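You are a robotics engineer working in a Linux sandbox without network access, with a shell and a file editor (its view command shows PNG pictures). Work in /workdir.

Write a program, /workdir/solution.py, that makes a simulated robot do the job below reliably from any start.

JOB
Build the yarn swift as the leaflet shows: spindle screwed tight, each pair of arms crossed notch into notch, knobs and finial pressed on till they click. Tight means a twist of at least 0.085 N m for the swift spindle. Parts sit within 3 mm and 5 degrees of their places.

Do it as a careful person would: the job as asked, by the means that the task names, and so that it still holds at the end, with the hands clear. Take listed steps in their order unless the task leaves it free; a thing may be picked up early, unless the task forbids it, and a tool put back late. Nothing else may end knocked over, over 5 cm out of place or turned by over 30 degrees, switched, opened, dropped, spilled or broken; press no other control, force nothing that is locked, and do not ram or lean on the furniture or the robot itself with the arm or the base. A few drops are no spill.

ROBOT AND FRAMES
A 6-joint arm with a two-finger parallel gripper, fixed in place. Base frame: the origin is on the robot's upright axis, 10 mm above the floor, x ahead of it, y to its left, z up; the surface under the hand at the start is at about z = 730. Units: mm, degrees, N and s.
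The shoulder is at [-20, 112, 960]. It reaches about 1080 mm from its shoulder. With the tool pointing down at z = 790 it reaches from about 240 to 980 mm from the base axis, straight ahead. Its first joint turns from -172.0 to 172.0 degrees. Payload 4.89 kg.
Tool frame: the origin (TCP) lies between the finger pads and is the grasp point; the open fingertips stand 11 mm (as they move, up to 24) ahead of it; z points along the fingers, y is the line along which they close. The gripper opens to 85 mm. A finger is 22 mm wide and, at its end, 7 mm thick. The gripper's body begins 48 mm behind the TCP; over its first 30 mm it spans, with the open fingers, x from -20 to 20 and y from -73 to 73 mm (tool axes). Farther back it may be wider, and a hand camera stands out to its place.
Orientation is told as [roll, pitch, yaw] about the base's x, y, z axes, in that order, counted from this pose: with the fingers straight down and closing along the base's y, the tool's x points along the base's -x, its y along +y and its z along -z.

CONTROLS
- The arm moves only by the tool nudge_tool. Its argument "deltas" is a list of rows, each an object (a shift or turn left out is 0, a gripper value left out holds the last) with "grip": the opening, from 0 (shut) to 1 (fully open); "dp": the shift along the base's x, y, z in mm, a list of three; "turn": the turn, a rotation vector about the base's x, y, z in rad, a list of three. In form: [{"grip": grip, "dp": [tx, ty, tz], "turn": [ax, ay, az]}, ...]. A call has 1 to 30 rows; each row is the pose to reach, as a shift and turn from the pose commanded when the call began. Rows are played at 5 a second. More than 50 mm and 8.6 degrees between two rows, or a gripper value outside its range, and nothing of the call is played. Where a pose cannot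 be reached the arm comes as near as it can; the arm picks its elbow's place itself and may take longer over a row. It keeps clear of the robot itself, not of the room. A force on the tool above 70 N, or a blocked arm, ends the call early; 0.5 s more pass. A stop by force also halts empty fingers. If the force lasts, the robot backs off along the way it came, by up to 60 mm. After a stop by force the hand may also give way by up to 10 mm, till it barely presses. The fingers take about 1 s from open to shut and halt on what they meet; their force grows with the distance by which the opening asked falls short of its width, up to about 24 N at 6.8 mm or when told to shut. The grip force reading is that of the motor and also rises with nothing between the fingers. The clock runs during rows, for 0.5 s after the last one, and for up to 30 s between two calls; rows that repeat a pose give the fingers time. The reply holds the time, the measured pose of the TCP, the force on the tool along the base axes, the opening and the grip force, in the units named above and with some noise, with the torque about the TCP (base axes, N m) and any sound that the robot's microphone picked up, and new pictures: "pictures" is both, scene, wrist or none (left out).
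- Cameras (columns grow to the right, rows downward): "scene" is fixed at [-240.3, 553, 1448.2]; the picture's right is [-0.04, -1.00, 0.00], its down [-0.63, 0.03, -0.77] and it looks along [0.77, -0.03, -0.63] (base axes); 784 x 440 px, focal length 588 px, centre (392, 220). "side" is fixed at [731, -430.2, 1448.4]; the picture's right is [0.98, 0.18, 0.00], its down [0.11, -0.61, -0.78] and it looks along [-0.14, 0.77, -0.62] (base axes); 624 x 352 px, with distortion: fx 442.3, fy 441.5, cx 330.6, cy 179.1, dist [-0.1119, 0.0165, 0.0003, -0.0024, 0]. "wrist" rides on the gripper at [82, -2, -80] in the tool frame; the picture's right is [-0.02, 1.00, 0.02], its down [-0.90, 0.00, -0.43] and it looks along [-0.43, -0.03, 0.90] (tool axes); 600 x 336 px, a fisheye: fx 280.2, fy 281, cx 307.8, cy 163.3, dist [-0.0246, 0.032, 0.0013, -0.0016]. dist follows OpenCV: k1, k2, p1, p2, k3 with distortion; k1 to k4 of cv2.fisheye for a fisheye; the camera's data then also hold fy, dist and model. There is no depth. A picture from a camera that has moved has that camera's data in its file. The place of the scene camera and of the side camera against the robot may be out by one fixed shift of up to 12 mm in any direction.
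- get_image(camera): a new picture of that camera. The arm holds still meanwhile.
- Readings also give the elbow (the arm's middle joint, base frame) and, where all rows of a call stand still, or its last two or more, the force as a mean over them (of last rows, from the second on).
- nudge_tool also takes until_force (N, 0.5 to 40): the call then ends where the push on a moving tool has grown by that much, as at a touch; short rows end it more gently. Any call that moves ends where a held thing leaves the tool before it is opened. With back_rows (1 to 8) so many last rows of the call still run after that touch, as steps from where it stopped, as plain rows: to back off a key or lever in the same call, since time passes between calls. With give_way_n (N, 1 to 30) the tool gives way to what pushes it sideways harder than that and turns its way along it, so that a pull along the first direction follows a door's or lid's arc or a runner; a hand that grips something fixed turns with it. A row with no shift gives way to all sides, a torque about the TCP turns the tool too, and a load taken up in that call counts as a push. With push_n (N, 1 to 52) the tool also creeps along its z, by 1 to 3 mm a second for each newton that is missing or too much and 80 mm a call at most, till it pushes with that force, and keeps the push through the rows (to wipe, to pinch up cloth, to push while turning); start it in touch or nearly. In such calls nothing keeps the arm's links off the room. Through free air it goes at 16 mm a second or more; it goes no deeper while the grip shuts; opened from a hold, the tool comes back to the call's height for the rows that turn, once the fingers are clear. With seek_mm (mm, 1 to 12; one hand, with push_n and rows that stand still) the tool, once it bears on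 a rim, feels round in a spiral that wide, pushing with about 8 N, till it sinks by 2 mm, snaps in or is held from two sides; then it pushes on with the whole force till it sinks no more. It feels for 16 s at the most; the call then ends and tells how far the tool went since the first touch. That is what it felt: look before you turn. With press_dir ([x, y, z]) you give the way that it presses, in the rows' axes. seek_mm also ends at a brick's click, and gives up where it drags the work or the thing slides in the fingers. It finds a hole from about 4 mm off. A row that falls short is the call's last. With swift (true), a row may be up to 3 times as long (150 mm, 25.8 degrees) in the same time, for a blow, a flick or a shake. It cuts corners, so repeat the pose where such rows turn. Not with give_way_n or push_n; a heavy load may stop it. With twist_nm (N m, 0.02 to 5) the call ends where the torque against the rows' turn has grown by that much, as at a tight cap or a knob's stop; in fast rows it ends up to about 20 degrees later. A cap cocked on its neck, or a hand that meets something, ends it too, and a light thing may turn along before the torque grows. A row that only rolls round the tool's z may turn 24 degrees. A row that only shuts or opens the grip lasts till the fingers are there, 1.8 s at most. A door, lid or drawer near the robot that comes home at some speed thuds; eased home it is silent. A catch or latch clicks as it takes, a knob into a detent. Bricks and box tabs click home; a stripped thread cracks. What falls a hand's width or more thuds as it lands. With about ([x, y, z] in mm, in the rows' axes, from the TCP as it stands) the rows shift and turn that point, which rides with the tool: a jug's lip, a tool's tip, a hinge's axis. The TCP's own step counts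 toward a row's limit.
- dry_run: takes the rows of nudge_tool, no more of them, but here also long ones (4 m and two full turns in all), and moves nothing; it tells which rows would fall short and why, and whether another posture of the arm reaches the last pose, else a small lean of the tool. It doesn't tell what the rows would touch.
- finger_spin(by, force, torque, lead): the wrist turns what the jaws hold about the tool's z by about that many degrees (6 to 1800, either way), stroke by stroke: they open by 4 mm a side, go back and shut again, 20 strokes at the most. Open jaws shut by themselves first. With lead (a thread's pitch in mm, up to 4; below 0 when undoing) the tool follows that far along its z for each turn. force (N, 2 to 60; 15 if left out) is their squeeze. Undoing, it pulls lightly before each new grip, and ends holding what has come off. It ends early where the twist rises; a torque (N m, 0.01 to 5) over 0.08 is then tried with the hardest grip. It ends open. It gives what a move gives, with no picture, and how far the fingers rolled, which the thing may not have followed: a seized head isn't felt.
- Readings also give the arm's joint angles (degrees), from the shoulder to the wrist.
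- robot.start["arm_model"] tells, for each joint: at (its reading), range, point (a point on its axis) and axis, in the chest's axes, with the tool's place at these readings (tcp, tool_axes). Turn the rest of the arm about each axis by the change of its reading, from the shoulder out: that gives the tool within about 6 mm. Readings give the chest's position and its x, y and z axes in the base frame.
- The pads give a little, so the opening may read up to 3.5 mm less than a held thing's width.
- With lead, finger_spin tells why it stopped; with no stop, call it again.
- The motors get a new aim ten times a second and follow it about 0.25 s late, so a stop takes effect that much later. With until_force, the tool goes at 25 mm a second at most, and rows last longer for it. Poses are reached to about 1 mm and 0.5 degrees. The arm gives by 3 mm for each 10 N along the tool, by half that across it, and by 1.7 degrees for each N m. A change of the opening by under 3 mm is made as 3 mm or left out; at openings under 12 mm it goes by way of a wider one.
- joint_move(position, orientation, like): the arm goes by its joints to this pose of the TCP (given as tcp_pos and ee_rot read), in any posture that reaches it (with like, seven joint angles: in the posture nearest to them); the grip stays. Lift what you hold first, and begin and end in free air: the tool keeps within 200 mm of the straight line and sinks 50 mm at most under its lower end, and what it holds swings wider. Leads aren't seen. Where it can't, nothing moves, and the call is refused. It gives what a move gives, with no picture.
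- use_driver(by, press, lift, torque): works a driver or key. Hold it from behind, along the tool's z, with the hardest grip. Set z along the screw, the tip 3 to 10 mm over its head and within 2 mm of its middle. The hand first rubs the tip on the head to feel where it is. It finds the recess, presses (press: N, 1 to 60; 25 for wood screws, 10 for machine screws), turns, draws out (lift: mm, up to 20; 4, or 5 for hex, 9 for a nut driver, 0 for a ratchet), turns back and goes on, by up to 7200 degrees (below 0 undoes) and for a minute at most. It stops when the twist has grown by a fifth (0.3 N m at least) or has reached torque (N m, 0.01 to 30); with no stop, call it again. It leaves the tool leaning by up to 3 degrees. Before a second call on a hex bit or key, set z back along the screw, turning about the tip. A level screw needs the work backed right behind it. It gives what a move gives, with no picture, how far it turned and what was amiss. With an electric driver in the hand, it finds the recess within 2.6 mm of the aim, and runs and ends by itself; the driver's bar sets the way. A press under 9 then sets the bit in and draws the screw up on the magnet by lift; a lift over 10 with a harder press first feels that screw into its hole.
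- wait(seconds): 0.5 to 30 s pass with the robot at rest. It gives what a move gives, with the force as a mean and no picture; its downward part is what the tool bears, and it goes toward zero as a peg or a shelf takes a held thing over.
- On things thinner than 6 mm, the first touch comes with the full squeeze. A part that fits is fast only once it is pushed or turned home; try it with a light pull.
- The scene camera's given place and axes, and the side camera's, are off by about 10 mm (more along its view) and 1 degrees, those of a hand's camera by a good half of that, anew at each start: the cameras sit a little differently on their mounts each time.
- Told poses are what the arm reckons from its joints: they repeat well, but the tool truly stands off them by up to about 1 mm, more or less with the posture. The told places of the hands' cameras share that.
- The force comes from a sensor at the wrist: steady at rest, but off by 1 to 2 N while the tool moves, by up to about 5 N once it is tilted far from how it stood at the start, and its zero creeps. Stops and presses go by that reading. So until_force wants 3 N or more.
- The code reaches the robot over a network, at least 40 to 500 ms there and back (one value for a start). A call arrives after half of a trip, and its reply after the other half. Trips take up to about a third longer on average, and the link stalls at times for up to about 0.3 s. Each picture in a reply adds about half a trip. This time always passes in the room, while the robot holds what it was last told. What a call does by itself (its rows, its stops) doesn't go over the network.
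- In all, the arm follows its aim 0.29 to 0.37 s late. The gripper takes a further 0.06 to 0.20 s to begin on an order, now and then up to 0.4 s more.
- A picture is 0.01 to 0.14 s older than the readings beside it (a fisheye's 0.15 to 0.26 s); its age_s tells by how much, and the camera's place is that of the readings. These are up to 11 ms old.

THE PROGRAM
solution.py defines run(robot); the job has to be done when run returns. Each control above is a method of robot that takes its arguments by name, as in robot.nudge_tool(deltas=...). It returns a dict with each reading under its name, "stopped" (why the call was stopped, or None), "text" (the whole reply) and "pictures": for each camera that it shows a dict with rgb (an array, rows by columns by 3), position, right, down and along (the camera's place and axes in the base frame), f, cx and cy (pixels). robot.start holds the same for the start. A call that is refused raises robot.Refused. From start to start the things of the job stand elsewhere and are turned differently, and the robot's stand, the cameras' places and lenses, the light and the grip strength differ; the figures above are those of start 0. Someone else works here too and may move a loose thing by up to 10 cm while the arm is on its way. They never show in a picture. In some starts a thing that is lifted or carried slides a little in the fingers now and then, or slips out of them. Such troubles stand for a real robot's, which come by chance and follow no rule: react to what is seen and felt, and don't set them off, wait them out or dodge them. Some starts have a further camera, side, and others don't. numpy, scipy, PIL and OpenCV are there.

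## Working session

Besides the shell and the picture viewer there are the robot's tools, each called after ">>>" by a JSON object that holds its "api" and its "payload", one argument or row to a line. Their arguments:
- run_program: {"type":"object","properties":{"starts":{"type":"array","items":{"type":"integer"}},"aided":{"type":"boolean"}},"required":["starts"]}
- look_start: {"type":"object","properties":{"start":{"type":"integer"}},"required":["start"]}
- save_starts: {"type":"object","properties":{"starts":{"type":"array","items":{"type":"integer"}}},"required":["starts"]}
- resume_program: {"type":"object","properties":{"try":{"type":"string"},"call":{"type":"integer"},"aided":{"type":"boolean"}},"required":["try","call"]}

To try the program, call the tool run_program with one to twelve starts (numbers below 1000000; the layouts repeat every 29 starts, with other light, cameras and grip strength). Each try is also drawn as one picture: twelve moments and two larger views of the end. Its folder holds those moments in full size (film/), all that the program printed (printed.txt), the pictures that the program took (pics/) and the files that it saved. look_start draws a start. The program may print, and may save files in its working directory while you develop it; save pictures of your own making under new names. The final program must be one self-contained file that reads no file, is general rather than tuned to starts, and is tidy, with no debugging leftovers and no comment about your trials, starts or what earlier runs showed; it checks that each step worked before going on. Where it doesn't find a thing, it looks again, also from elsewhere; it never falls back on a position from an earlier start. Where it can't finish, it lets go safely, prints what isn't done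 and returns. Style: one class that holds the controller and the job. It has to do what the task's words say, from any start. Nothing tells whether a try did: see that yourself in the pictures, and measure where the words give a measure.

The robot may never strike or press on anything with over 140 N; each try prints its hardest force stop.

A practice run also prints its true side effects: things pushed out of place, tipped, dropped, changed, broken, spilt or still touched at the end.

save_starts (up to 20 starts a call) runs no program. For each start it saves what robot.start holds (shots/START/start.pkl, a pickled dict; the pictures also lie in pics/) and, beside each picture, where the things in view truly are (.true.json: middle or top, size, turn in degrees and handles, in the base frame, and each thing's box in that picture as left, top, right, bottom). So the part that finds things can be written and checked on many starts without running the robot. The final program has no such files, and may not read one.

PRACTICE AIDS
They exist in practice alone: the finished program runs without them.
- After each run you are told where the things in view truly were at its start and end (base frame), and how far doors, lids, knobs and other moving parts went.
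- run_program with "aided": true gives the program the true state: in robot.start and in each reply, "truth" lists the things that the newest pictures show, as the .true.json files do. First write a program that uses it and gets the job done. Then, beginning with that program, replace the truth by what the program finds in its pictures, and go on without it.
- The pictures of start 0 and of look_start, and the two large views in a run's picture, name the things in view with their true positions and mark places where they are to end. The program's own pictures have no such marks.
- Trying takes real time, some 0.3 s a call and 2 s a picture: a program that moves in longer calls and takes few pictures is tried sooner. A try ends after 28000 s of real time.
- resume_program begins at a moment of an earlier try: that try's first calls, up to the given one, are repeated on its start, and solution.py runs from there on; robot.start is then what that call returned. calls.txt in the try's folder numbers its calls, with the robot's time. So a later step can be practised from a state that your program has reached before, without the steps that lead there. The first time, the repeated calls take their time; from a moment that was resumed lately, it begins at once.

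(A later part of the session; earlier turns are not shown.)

View /workdir/runs/021_start5/film.png

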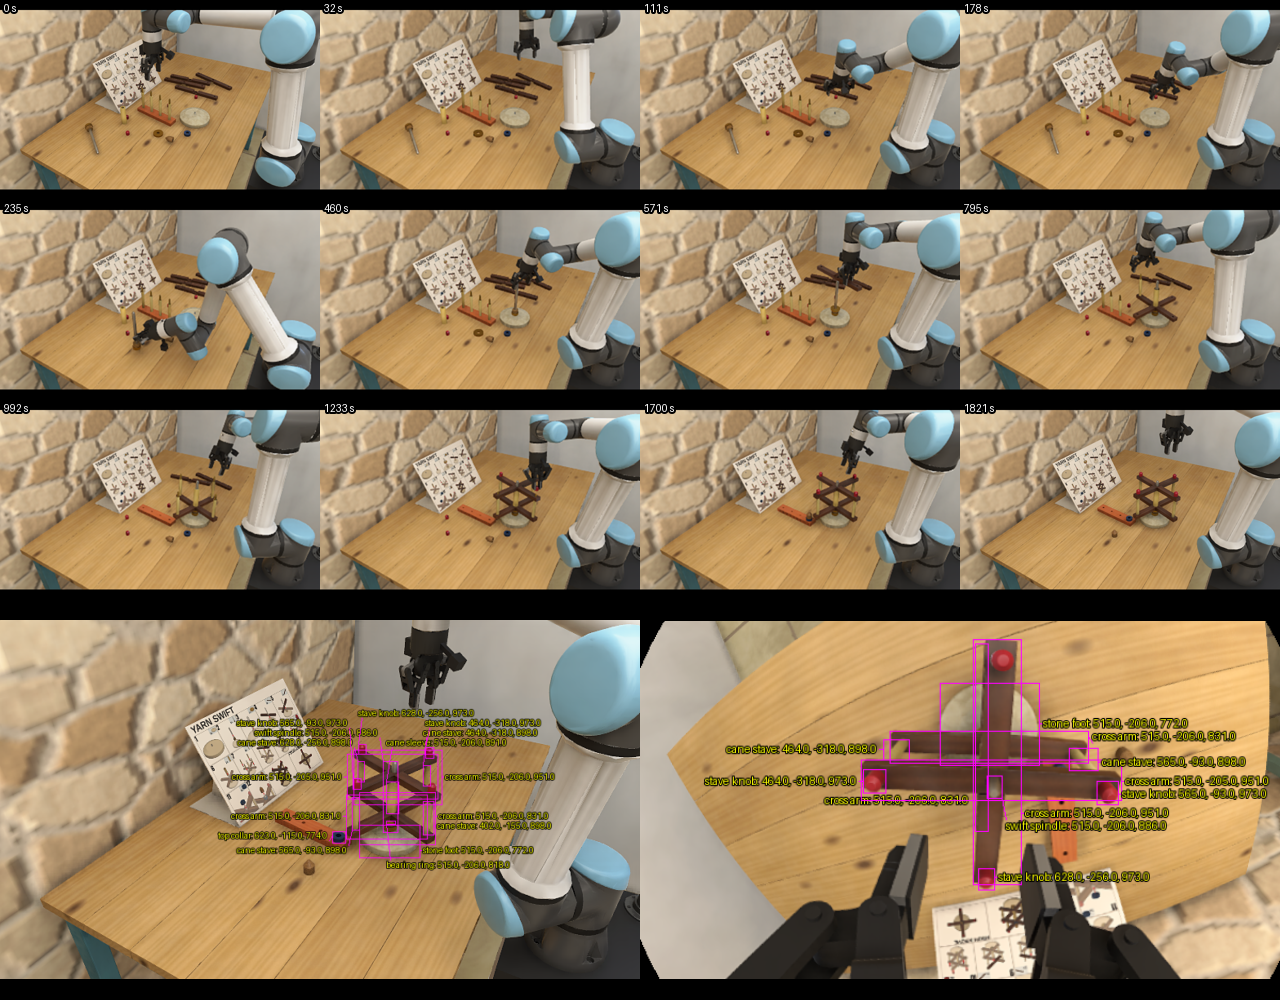

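```bash
cd /workdir && wc -l src/*.py && cat mk.py
```

```text
   97 src/a_head.py
  274 src/b_shapes.py
  206 src/c_kin.py
  101 src/d_motion.py
  258 src/e_vision.py
  104 src/f_find.py
  186 src/g_plan.py
  141 src/h_track.py
  309 src/i_job.py
  156 src/j_prop.py
   45 src/k_run.py
 1877 total
import glob,sys,re,pickle
src=''.join(open(f).read() for f in sorted(glob.glob('/workdir/src/[a-z]_*.py')))
if sys.argv[1:2]==['final']:
    src=re.sub(r'(?m)^ *self\.log\(.*\n','',src)
else:
    src+=open('/workdir/debug.py').read()
    if len(sys.argv)>2:
        call=int(sys.argv[2]); src+='RESUME=%r\nRESUME_CALL=%d\n'%(pickle.load(open(f'/workdir/runs/{sys.argv[1]}/log.pkl','rb'))[1][call],call)
    else: src+='RESUME=None\n'
open('/workdir/solution.py','w').write(src); compile(src,'solution.py','exec'); print(src.count('\n'),'lines')
```

```bash
cd /workdir && cat src/a_head.py src/b_shapes.py src/c_kin.py
```

```text
"""Builds the yarn swift from the parts that lie on the table.

Lengths are in mm, forces in N, and angles in degrees unless they belong to a rotation vector.
"""
import itertools
import re
from functools import lru_cache, partial
from types import SimpleNamespace as Record

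import cv2
import numpy as np
from scipy import fft, ndimage
from scipy.spatial.transform import Rotation

X, Y, UP = np.eye(3)
TOOL_DOWN = np.diag([-1.0, 1.0, -1.0])

# Round parts at scale 1, as (radius, height) from the underside round to the top.
PROFILES = {
    "foot": [(0, 0), (79.6, 0), (79.6, 21), (58, 32), (4, 33), (4, 45.5), (3, 46.7), (0, 46.7)],
    "spindle": [(0, 15), (4.2, 15), (4.2, 0), (18.6, 0), (18.6, 14), (15.6, 14), (15.6, 30),
                (6.9, 30), (6.9, 195.5), (4.2, 200.4), (0, 200.4)],
    "ring": [(7.6, 0), (24.9, 0), (24.9, 8), (7.6, 8)],
    "collar": [(7.6, 0), (16.9, 0), (16.9, 12), (7.6, 12)],
    "sleeve": [(7.7, 0), (13.4, 0), (13.4, 100), (7.7, 100)],
    "stave": [(0, 0), (2.5, 0), (4.4, 4), (4.4, 15), (7.4, 15), (7.4, 115), (4.4, 115),
              (4.4, 140), (2.2, 145.3), (0, 145.3)],
    "knob": [(0, 14), (5, 14), (5, 0), (9.3, 0), (9.3, 16), (5, 21), (0, 21)],
    "finial": [(0, 14), (7, 14), (7, 0), (14, 0), (14, 21), (3, 38), (0, 38)],
}
ARM = Record(half=139.6, side=13.9, high=18.0, notch=15.0, bore=7.7, hole=5.0, reach=121.8)
RACK = Record(half=114.6, side=25.0, high=19.8)
LEAFLET = Record(half=222.0, side=158.0, high=1.0, lean=60.0)
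BOXES = {"arm": ARM, "rack": RACK, "leaflet": LEAFLET}

# The ways a thing can rest on the table, as a turn from its upright pose; the usual ones first.
RESTS = {
    "foot": [(X, 0)],
    "rack": [(X, 0)],
    "arm": [(X, 0), (X, 180), (X, 90)],
    "spindle": [(Y, 93.8), (X, 0)],
    "sleeve": [(X, 0), (Y, 90)],
    "stave": [(Y, 90)],
    "ring": [(X, 0)],
    "collar": [(X, 0)],
    "knob": [(X, 0), (Y, 90), (X, 180)],
    "finial": [(Y, 90), (X, 0)],
}
# Where parts stand along the rack, and how high: collar and finial are stacked on it as a prop.
RACKED = {"stave": ((-90, -30, 30, 90), 4.7), "collar": ((-90, 90), 19.8), "finial": ((-90, 90), 31.8)}
PROP_REACH = 131.0
COUNTS = {kind: 4 if kind in ("arm", "stave", "knob") else 1 for kind in RESTS}

# Round parts: the width that is held, and the fingertips' height on it as it stands and as it lies.
HOLDS = {"spindle": (13.8, 160, 50), "ring": (49.4, 1.6, 1.6), "collar": (34, 1.6, 1.6),
         "sleeve": (26.4, 81, 42), "stave": (14.8, 90, 62), "knob": (18.6, 2.2, 2.2), "finial": (28, 2, 2)}

# The leaflet's steps. A part's underside ends at the height "seat" over the table, after it has
# gone over or into something at the height "entry"; "quarter" counts the ends of the cross.
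STEPS = [Record(kind=kind, seat=seat, entry=entry, quarter=quarter, label=label)
         for kind, seat, entry, quarters, label in (
             ("spindle", 35.2, 46.7, [0], "spindle screwed tight"),
             ("ring", 65.2, 235.6, [0], "bearing ring"),
             ("arm", 73.2, 235.6, [0, 1], "lower arm"),
             ("sleeve", 91.2, 235.6, [0], "sleeve"),
             ("stave", 76.2, 91.2, [0, 2, 1, 3], "stave"),
             ("arm", 191.2, 235.6, [0, 1], "upper arm"),
             ("knob", 209.9, 221.5, [0, 2, 1, 3], "knob"),
             ("collar", 209.2, 235.6, [0], "collar"),
             ("finial", 223.0, 235.6, [0], "finial pressed on"))
         for quarter in quarters]
THREAD = Record(length=8.0, lead=1.25, torque=0.125)
PRESS = Record(force=45.0, sink=8.5)

# How far a fit may stray from its first guess: three shifts and three turns.
FLAT = (20, 20, 0.5, 0.2, 0.2, 20)
LOOSE = (20, 20, 8, 10, 10, 20)
SEATED = (1, 1, 0.5, 1, 1, 5)

# Brightness and two colour differences from red, green and blue.
OPPONENT = np.array([[1 / 3, 1.7, 0.7], [1 / 3, -1.7, 0.7], [1 / 3, 0, -1.4]], np.float32)
# A part's tint: the first of two colour channels exceeds the second by at least this factor.
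TINTS = {"knob": (0, 1, 1.7), "collar": (2, 0, 1.0), "ring": (0, 2, 1.5), "finial": (0, 2, 1.5),
         "sleeve": (0, 2, 1.3), "stave": (0, 2, 1.3)}

# The arm: where its first joint stands, and the lengths of its links.
LINKS = Record(base=np.array([60.0, 0.0, 960.0]), upper=425.0, fore=392.0,
               aside=134.0, wrist=100.0, hand=242.0)
FULL_OPENING = 85.0
PLAN_STEP = 2.0
TABLE_HEIGHT = 740.0
GIVE = 0.3
CRUISE = 120.0
TRAVEL_MARGIN = 18.0
RELEASE = 12.0
NOTHING = np.inf, None
Setback = RuntimeError


def unit(v):
    return v / np.maximum(np.linalg.norm(v, axis=-1, keepdims=True), 1e-9)


def cross(a, b):
    return np.array([a[1] * b[2] - a[2] * b[1], a[2] * b[0] - a[0] * b[2], a[0] * b[1] - a[1] * b[0]])


def turn(axis, degrees):
    return cv2.Rodrigues(np.asarray(axis, float) * np.radians(degrees))[0]


def twist(vector):
    return cv2.Rodrigues(np.array(vector, float))[0]


def twist_of(matrix):
    return Rotation.from_matrix(matrix).as_rotvec()


def swing(a, b):
    """The smallest rotation that takes the direction a to the direction b."""
    axis = cross(a, b)
    return twist(unit(axis) * np.arctan2(np.linalg.norm(axis), a @ b))


def angle(a, b):
    return np.degrees(np.arctan2(np.linalg.norm(cross(a, b)), a @ b))


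def heading(v):
    return np.degrees(np.arctan2(v[1], v[0]))


def wrap(degrees, period=360.0):
    return (degrees + period / 2) % period - period / 2


def apart(a, b):
    return np.linalg.norm((np.asarray(a)[..., :2] - np.asarray(b)[..., :2]), axis=-1)


def pose(p, R):
    return Record(p=np.array(p, float), R=R)


def compose(a, b):
    return pose(a.p + a.R @ b.p, a.R @ b.R)


def inverse(a):
    return pose(-a.R.T @ a.p, a.R.T)


def moved(thing, to):
    """A copy of a thing, or of a pose, at another pose."""
    return Record(**{**vars(thing), "p": to.p, "R": to.R})


def shifted(thing, step):
    return moved(thing, pose(thing.p + step, thing.R))


def spun(thing, rotation, pivot):
    return moved(thing, pose(pivot + rotation @ (thing.p - pivot), rotation @ thing.R))


def world(thing, points):
    return thing.p + thing.scale * np.asarray(points) @ thing.R.T


def local(thing, points):
    return (points - thing.p) @ thing.R / thing.scale


def middle(thing):
    return world(thing, bounds(thing.kind).mean(0))


def extent(thing):
    """The radius of a ball round the thing."""
    return thing.scale * np.linalg.norm(np.ptp(bounds(thing.kind), axis=0)) / 2


def holes(arm):
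    return world(arm, [[way * ARM.reach, 0, ARM.high / 2] for way in (1, -1)])


def upright(thing):
    return abs(thing.R[2, 2]) > 0.9


def merit(thing):
    return thing.score


def certain(thing):
    return thing.shown > 30 and thing.score > (0.33 if thing.kind == "spindle" else 0.45)


def refuted(thing):
    return thing.shown > 40 and thing.score < (0.22 if thing.kind == "spindle" else 0.33)


def lowest(thing):
    return world(thing, creases(thing.kind)[0])[:, 2].min()


@lru_cache(None)
def bounds(kind):
    if kind in PROFILES:
        radius, high = np.max(PROFILES[kind], axis=0)
        return np.array([[-radius, -radius, 0], [radius, radius, high]], float)
    box = BOXES[kind]
    return np.array([[-box.half, -box.side, 0], [box.half, box.side, box.high]])


@lru_cache(None)
def section(kind):
    """Signed distance to a round part's profile, four cells to the mm, with 4 mm of border."""
    radius, _, high = bounds(kind)[1]
    solid = np.zeros((int(4 * high) + 33, int(4 * radius) + 17), np.uint8)
    cv2.fillPoly(solid, [np.round(4 * (np.array(PROFILES[kind]) + [0, 4])).astype(np.int32)], 1)
    return (ndimage.distance_transform_edt(1 - solid) - ndimage.distance_transform_edt(solid)) / 4


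def box_gap(cloud, boxes):
    """How near a cloud, which is a row each of x, y and z, comes to some boxes; up to 30 mm."""
    boxes = np.float32(boxes).reshape(-1, 2, 3, 1)
    low, high = boxes[:, 0], boxes[:, 1]
    cloud = cloud.compress(((cloud > low.min(0) - 30) & (cloud < high.max(0) + 30)).all(0), 1)
    over = np.maximum(low - cloud, cloud - high)
    gaps = np.sqrt((np.maximum(over, 0) ** 2).sum(1)) + np.minimum(over.max(1), 0)
    return float(gaps.min(initial=30))


def cloud_of(things):
    return np.float32(np.vstack([np.zeros((0, 3))] + [world(t, skin(t.kind)) for t in things])).T.copy()


def seen_from(frame, cloud):
    return np.float32(frame.R.T) @ (cloud - np.float32(frame.p)[:, None])


def gap_to(thing, cloud):
    return box_gap(seen_from(thing, cloud), thing.scale * bounds(thing.kind))


def inside(kind, points, depth):
    """Which points, given in the part's own frame, lie that deep in its material."""
    x, y, z = np.abs(points[..., 0]), points[..., 1], points[..., 2]
    if kind in PROFILES:
        field = section(kind)
        rows = np.clip(4 * z + 16.5, 0, field.shape[0] - 1).astype(int)
        cols = np.minimum(4 * np.hypot(x, y) + 0.5, field.shape[1] - 1).astype(int)
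        return field[rows, cols] < -depth
    half, side, high = bounds(kind)[1] - depth
    solid = (x < half) & (np.abs(y) < side) & (z < high) & (z > depth)
    if kind == "arm":
        solid &= (x > ARM.notch + depth) | (z < ARM.high / 2 - depth)
        solid &= np.hypot(x, y) > ARM.bore + depth
        solid &= np.hypot(x - ARM.reach, y) > ARM.hole + depth
    return solid


@lru_cache(None)
def creases(kind):
    """Points on a part's sharp edges, with the edge's direction and its two faces' normals."""
    found = []

    def circle(centre, radius, first, second):
        around = np.linspace(0, 2 * np.pi, int(12 + 1.2 * radius), endpoint=False)
        out = np.c_[np.cos(around), np.sin(around), 0 * around]
        found.append([centre + radius * out, np.cross(UP, out),
                      first[0] * out + first[1] * UP, second[0] * out + second[1] * UP])

    def line(a, b, first, second):
        count = 3 + int(np.linalg.norm(b - a) / 7)
        points = a + np.outer((np.arange(count) + 0.5) / count, b - a)
        found.append([points] + [np.tile(v, (count, 1)) for v in (unit(b - a), first, second)])

    def corners(polygon):
        polygon = np.array(polygon, float)
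        ahead = np.roll(polygon, -1, axis=0)
        normals = unit(ahead - polygon)[:, ::-1] * [1, -1]
        return zip(polygon, ahead, np.roll(normals, 1, axis=0), normals)

    if kind in PROFILES:
        for (radius, high), _, before, after in corners(PROFILES[kind]):
            if radius > 0:
                circle(high * UP, radius, before, after)
        return np.concatenate(found, axis=1)
    half, side, high = bounds(kind)[1]
    polygon = [(-half, high), (-half, 0), (half, 0), (half, high)]
    if kind == "arm":
        polygon += [(ARM.notch, high), (ARM.notch, high / 2),
                    (-ARM.notch, high / 2), (-ARM.notch, high)]
        for x, radius, top in ((0, ARM.bore, high / 2), (ARM.reach, ARM.hole, high),
                               (-ARM.reach, ARM.hole, high)):
            circle(x * X, radius, (-1, 0), (0, -1))
            circle(x * X + top * UP, radius, (-1, 0), (0, 1))
    for corner in corners(polygon):
        a, b, before, after = (v[0] * X + v[1] * UP for v in corner)
        line(a - side * Y, a + side * Y, before, after)
        for way in (Y, -Y):
            line(a + side * way, b + side * way, after, way)
    return np.concatenate(found, axis=1)


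def contour(kind, eye):
    """Edges that face an eye in the part's frame: points, directions, and outward normals.

    The normal is zero where the part lies on both sides of the edge.
    """
    points, along, first, second = creases(kind)
    sight = unit(eye - points)
    a, b = (first * sight).sum(1), (second * sight).sum(1)
    rim = a * b < 0
    fold = (np.minimum(a, b) > 0.2) & ((first * second).sum(1) < 0.5)
    keep = rim | fold
    found = [[points[keep], along[keep], (unit(first + second) * rim[:, None])[keep]]]
    profile = np.array(PROFILES.get(kind, []), float)
    for (r0, h0), (r1, h1) in zip(profile[:-1], profile[1:]):
        if h1 <= h0:
            continue
        cosine = (r0 + (r1 - r0) * (eye[2] - h0) / (h1 - h0)) / max(np.hypot(*eye[:2]), 1e-6)
        if abs(cosine) >= 1:
            continue
        count = 1 + int(min((h1 - h0) / 1.7, 8 + (h1 - h0) / 8))
        share = (np.arange(count) + 0.5) / count
        for way in (1, -1):
            around = np.arctan2(eye[1], eye[0]) + way * np.arccos(cosine)
            out = np.array([np.cos(around), np.sin(around), 0])
            run = (r1 - r0) * out + (h1 - h0) * UP
            found.append([r0 * out + h0 * UP + np.outer(share, run), np.tile(unit(run), (count, 1)),
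                          np.tile(unit((h1 - h0) * out - (r1 - r0) * UP), (count, 1))])
    return np.concatenate(found, axis=1)


def screened(kind, points, eye):
    """Which points the part hides from the eye, all in the part's frame."""
    low, high = bounds(kind)
    ray = eye - points + 1e-9
    a, b = (low - points) / ray, (high - points) / ray
    enter = np.maximum(np.minimum(a, b).max(1), 0)
    leave = np.minimum(np.maximum(a, b).min(1), 1)
    hit = enter < leave
    if hit.any():
        steps = enter[hit, None] + (leave - enter)[hit, None] * np.linspace(0.02, 0.98, 25) ** 1.5
        marched = points[hit, None] + steps[..., None] * ray[hit, None]
        hit[hit] = inside(kind, marched, 0.45).any(1)
    return hit


@lru_cache(None)
def skin(kind):
    """Points spread over a part's surface."""
    if kind in BOXES:
        low, high = bounds(kind)
        step = {"arm": 7, "rack": 10, "leaflet": 14}[kind]
        axes = [np.linspace(a, b, int((b - a) / step) + 2) for a, b in zip(low, high)]
        points = np.stack(np.meshgrid(*axes), -1).reshape(-1, 3)
        outer = (np.abs(points) == high).any(1)
        return points[outer]
    rings = []
    profile = np.array(PROFILES[kind], float)
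    step = 9 if kind == "foot" else 5
    for a, b in zip(profile[:-1], profile[1:]):
        for radius, high in np.linspace(a, b, int(np.linalg.norm(b - a) / 9) + 2):
            around = np.linspace(0, 2 * np.pi, int(2 * np.pi * radius / step) + 3, endpoint=False)
            rings.append(np.c_[radius * np.cos(around), radius * np.sin(around), high + 0 * around])
    return np.unique(np.concatenate(rings).round(2), axis=0)


def bearing(p):
    return heading(p - LINKS.base)


def polar(degrees, radius, z):
    """A point by its bearing and distance from the arm's first joint."""
    return np.append((LINKS.base + turn(UP, degrees) @ X * radius)[:2], z)


def tool_axes(yaw, pitch=0.0, roll=0.0):
    """The tool's axes; the camera trails the yaw, and a pitch over 0 swings it upward."""
    return turn(UP, yaw) @ turn(X, roll) @ turn(Y, pitch) @ TOOL_DOWN


def lean(tool):
    return angle(tool.R[:, 2], -UP)


def posture(tool):
    """The arm's elbow-up posture for a tool pose; its slack is 0 at a limit and 1 well off them."""
    z = tool.R[:, 2]
    centre = tool.p - LINKS.hand * z
    radius = apart(centre, LINKS.base)
    pan = bearing(centre) - np.degrees(np.arcsin(min(LINKS.aside / radius, 1)))
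    ahead, aside, _ = turn(UP, pan).T
    link = unit(cross(z, aside))
    knee = centre - LINKS.wrist * link
    wrist = knee - LINKS.aside * aside
    out, up = (wrist - LINKS.base) @ ahead, wrist[2] - LINKS.base[2]
    upper, fore = LINKS.upper, LINKS.fore
    cosine = (out ** 2 + up ** 2 - upper ** 2 - fore ** 2) / (2 * upper * fore)
    bend = np.arccos(np.clip(cosine, -1, 1))
    lift = np.arctan2(out, up) - np.arctan2(fore * np.sin(bend), upper + fore * cosine)
    elbow = LINKS.base + upper * (np.sin(lift) * ahead + np.cos(lift) * UP)
    roll = np.degrees(np.arctan2(link @ tool.R[:, 1], cross(link, z) @ tool.R[:, 1]))
    slack = min((radius - 270) / 60, (out - 150) / 60, (0.9 - abs(z @ aside)) / 0.15,
                (0.975 - cosine) / 0.1, (cosine + 0.8) / 0.1,
                (168 - abs(roll)) / 30, (165 - abs(pan)) / 10, 1)
    limbs = [(centre, knee - 25 * link, 58), (knee, wrist - 20 * aside, 62), (wrist, elbow, 62)]
    return Record(pan=pan, roll=roll, slack=slack, limbs=limbs)


def strain(tool):
    """A cost for how awkward a tool pose is; infinite if the arm can't take it."""
    tilt = lean(tool)
    if tilt > 62:
        return np.inf
    arm = posture(tool)
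    return 0.7 * (tilt / 45) ** 2 + 1 - arm.slack + abs(arm.roll) / 500 if arm.slack > 0 else np.inf


def station(tool):
    """A tool pose as bearing, radius, height, yaw and two leans, which blend into smooth paths."""
    arm, toward = posture(tool), bearing(tool.p)
    tilt = swing(-UP, tool.R[:, 2])
    yaw = heading((tilt.T @ tool.R @ TOOL_DOWN)[:, 0])
    yaw = arm.pan - arm.roll + wrap(yaw - arm.pan + arm.roll)
    leans = turn(UP, -toward) @ twist_of(tilt)
    return np.array([toward, apart(tool.p, LINKS.base), tool.p[2], yaw, *leans[:2]])


def span(a, b):
    """The way between two stations, in mm and in degrees."""
    change = b - a
    way = np.linalg.norm([np.radians(change[0]) * max(a[1], b[1]), change[1], change[2]])
    sweep = abs(change[0]) * max(np.linalg.norm(a[4:]), np.linalg.norm(b[4:]))
    return way, abs(change[3]) + sweep + np.degrees(np.linalg.norm(change[4:]))


def curve(a, b, step, degrees):
    """Tool poses from one station to another."""
    way, rotation = span(a, b)
    for at in np.linspace(a, b, int(max(way / step, rotation / degrees)) + 2)[1:]:
        tilt = twist(turn(UP, at[0]) @ [at[4], at[5], 0])
        yield pose(polar(*at[:3]), tilt @ tool_axes(at[3]))


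def straight(a, b, step):
    """Poses along the line from one pose to another."""
    rotation = twist_of(b.R @ a.R.T)
    count = int(max(np.linalg.norm(b.p - a.p) / step, np.degrees(np.linalg.norm(rotation)) / 4)) + 1
    shares = np.arange(1, count + 1) / count
    return [pose(a.p + share * (b.p - a.p), twist(share * rotation) @ a.R) for share in shares]


def fingertip(opening):
    """How far the fingertips stand ahead of the TCP."""
    return np.interp(opening, [0, 20, 40, 50, 60, 73, 85], [24.1, 24.1, 22.5, 21.1, 19.0, 15.6, 11.0])


@lru_cache(200)
def hand_boxes(opening):
    """Boxes in the tool's frame that cover the hand's half at y > 0; the finger comes first."""
    y, z = opening / 2, fingertip(opening)
    return np.array([
        [(-11, y, z - 38), (11, y + 7.5, z)],
        [(-9, y, z - 42), (9, y + 14, z - 8)],
        [(-15, y, z - 60), (15, y + 28, z - 36)],
        [(-19, min(y, 12), z - 80), (19, min(y + 48, 75), z - 50)],
        [(-20, -1, -100), (20, min(62 + y / 2.5, 75), -47)],
        [(-53, -1, -125), (70, 28, -82)],
        [(60, -1, -118), (106, 22, -68)],
        [(-42, -1, -300), (42, 40, -98)],
    ], float)


@lru_cache(200)
def hand_corners(opening):
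    corners = np.array([list(itertools.product(*box.T)) for box in hand_boxes(opening)])
    return np.stack([corners, corners * [1, -1, 1]], 1)


def hand_gap(tool, opening, cloud):
    cloud = seen_from(tool, cloud)
    cloud[1] = np.abs(cloud[1])
    return box_gap(cloud, hand_boxes(opening))


def twins(thing):
    """The poses in which a thing looks the same as in its own."""
    if thing.kind in BOXES:
        return [thing, moved(thing, pose(thing.p, thing.R @ turn(UP, 180)))]
    level = thing.R @ turn(UP, heading(thing.R[2]))
    found = [moved(thing, pose(thing.p, level @ turn(UP, spin))) for spin in range(0, 360, 12)]
    if thing.kind == "sleeve":
        found += [spun(twin, turn(twin.R[:, 1], 180), middle(twin)) for twin in found]
    return found


def grasps(thing):
    """The ways to hold a thing: a cost, and the tool's pose in the thing's frame with the width."""
    size = thing.scale * np.ptp(bounds(thing.kind), axis=0)
    frame, slants, depths = pose(np.zeros(3), np.eye(3)), (0, 12, 24, 34, 44), [None]
    if thing.kind in BOXES:
        axes = max((turn(X, roll) for roll in (0, 90, 180, 270)), key=lambda q: thing.R[2] @ q[:, 2])
        _, width, high = np.abs(size @ axes)
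        frame = pose((size[2] * UP - high * axes[:, 2]) / 2, axes)
        holds = itertools.product((34, -34, 50, -50, 68, -68, 85, -85), (2, high - 7.5))
    else:
        width, standing, lying = thing.scale * np.array(HOLDS[thing.kind])
        holds = [(0, standing)]
        if thing.R[2, 2] < 0.9:
            holds, slants, depths = [(0, lying)], (38, 46, 54, 72, 90, 110, 135), (12, 9, 6, 4)
        elif thing.kind == "spindle":
            slants = (0,)
    tips = np.array([[-11, 0, fingertip(width)], [11, 0, fingertip(width)]])
    for (along, low), slant, depth in itertools.product(holds, {*slants, *np.negative(slants)}, depths):
        axes, way = tool_axes(0, slant), -1 if slant > 0 else 1
        corners = tips @ axes.T
        beyond = depth or 11 + min(abs(slant), 30) / 8
        place = [along + way * (beyond - (way * corners[:, 0]).max()), 0, low - corners[:, 2].min()]
        grasp = compose(frame, pose(place, axes))
        grasp.width = width
        shallow = thing.kind == "arm" and low > 2
        yield abs(along) / 80 + shallow + (((12 - depth) / 7) ** 2 if depth else abs(slant) / 40), grasp


def centred(held):
    """A thing in the tool's frame as the closing pads leave it: square to them and midway."""
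    pad = np.array([0, 0, 12.0])
    axis = held.R[:, 0 if held.kind == "arm" else 2]
    pivot = middle(held) + axis * (axis @ (pad - middle(held)))
    held = spun(held, swing(axis, unit(axis * [1, 0, 1])), pivot)
    if held.kind == "arm":
        face = held.R[:, np.abs(held.R[1]).argmax()]
        held = spun(held, swing(face, np.sign(face[1]) * Y), pivot)
    return shifted(held, -pivot * Y)


def cheapest(options, judge):
    """The cheapest of (cost, option) pairs; judge gives an option's further cost and its outcome."""
    best = np.inf, None
    for cost, option in sorted(options, key=lambda pair: pair[0]):
        if cost >= best[0] - 0.05:
            break
        further, outcome = judge(option)
        if cost + further < best[0]:
            best = cost + further, outcome
    return best


def fingertips_at(point):
    """The cost and the pose that bring the fingertips down on a point; their edge, if the tool leans."""
    poses = [pose(point - axes @ [10 * bool(pitch), 0, fingertip(0)], axes)
             for pitch in (0, -12, -28) for axes in [tool_axes(bearing(point), pitch)]]
    return cheapest([(lean(tool) / 5, tool) for tool in poses], lambda tool: (strain(shifted(tool, 35 * UP)), tool))


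def project(view, points):
    """Pixels of points in a fisheye picture."""
    q = (points - view.p) @ view.R
    off = np.hypot(q[..., 0], q[..., 1]) + 1e-9
    theta = np.arctan2(off, q[..., 2])
    square = np.minimum(theta, 1.3) ** 2
    k, lens = view.lens["dist"], view.lens
    stretch = theta * (1 + square * (k[0] + square * (k[1] + square * (k[2] + square * k[3])))) / off
    return np.stack([lens["cx"] + lens["f"] * stretch * q[..., 0],
                     lens["cy"] + lens["fy"] * stretch * q[..., 1]], -1)


def sample(image, pixels):
    flat = pixels.ndim == 2
    values = cv2.remap(image, np.float32(pixels[None] if flat else pixels), None, cv2.INTER_LINEAR)
    return values[0] if flat else values
```

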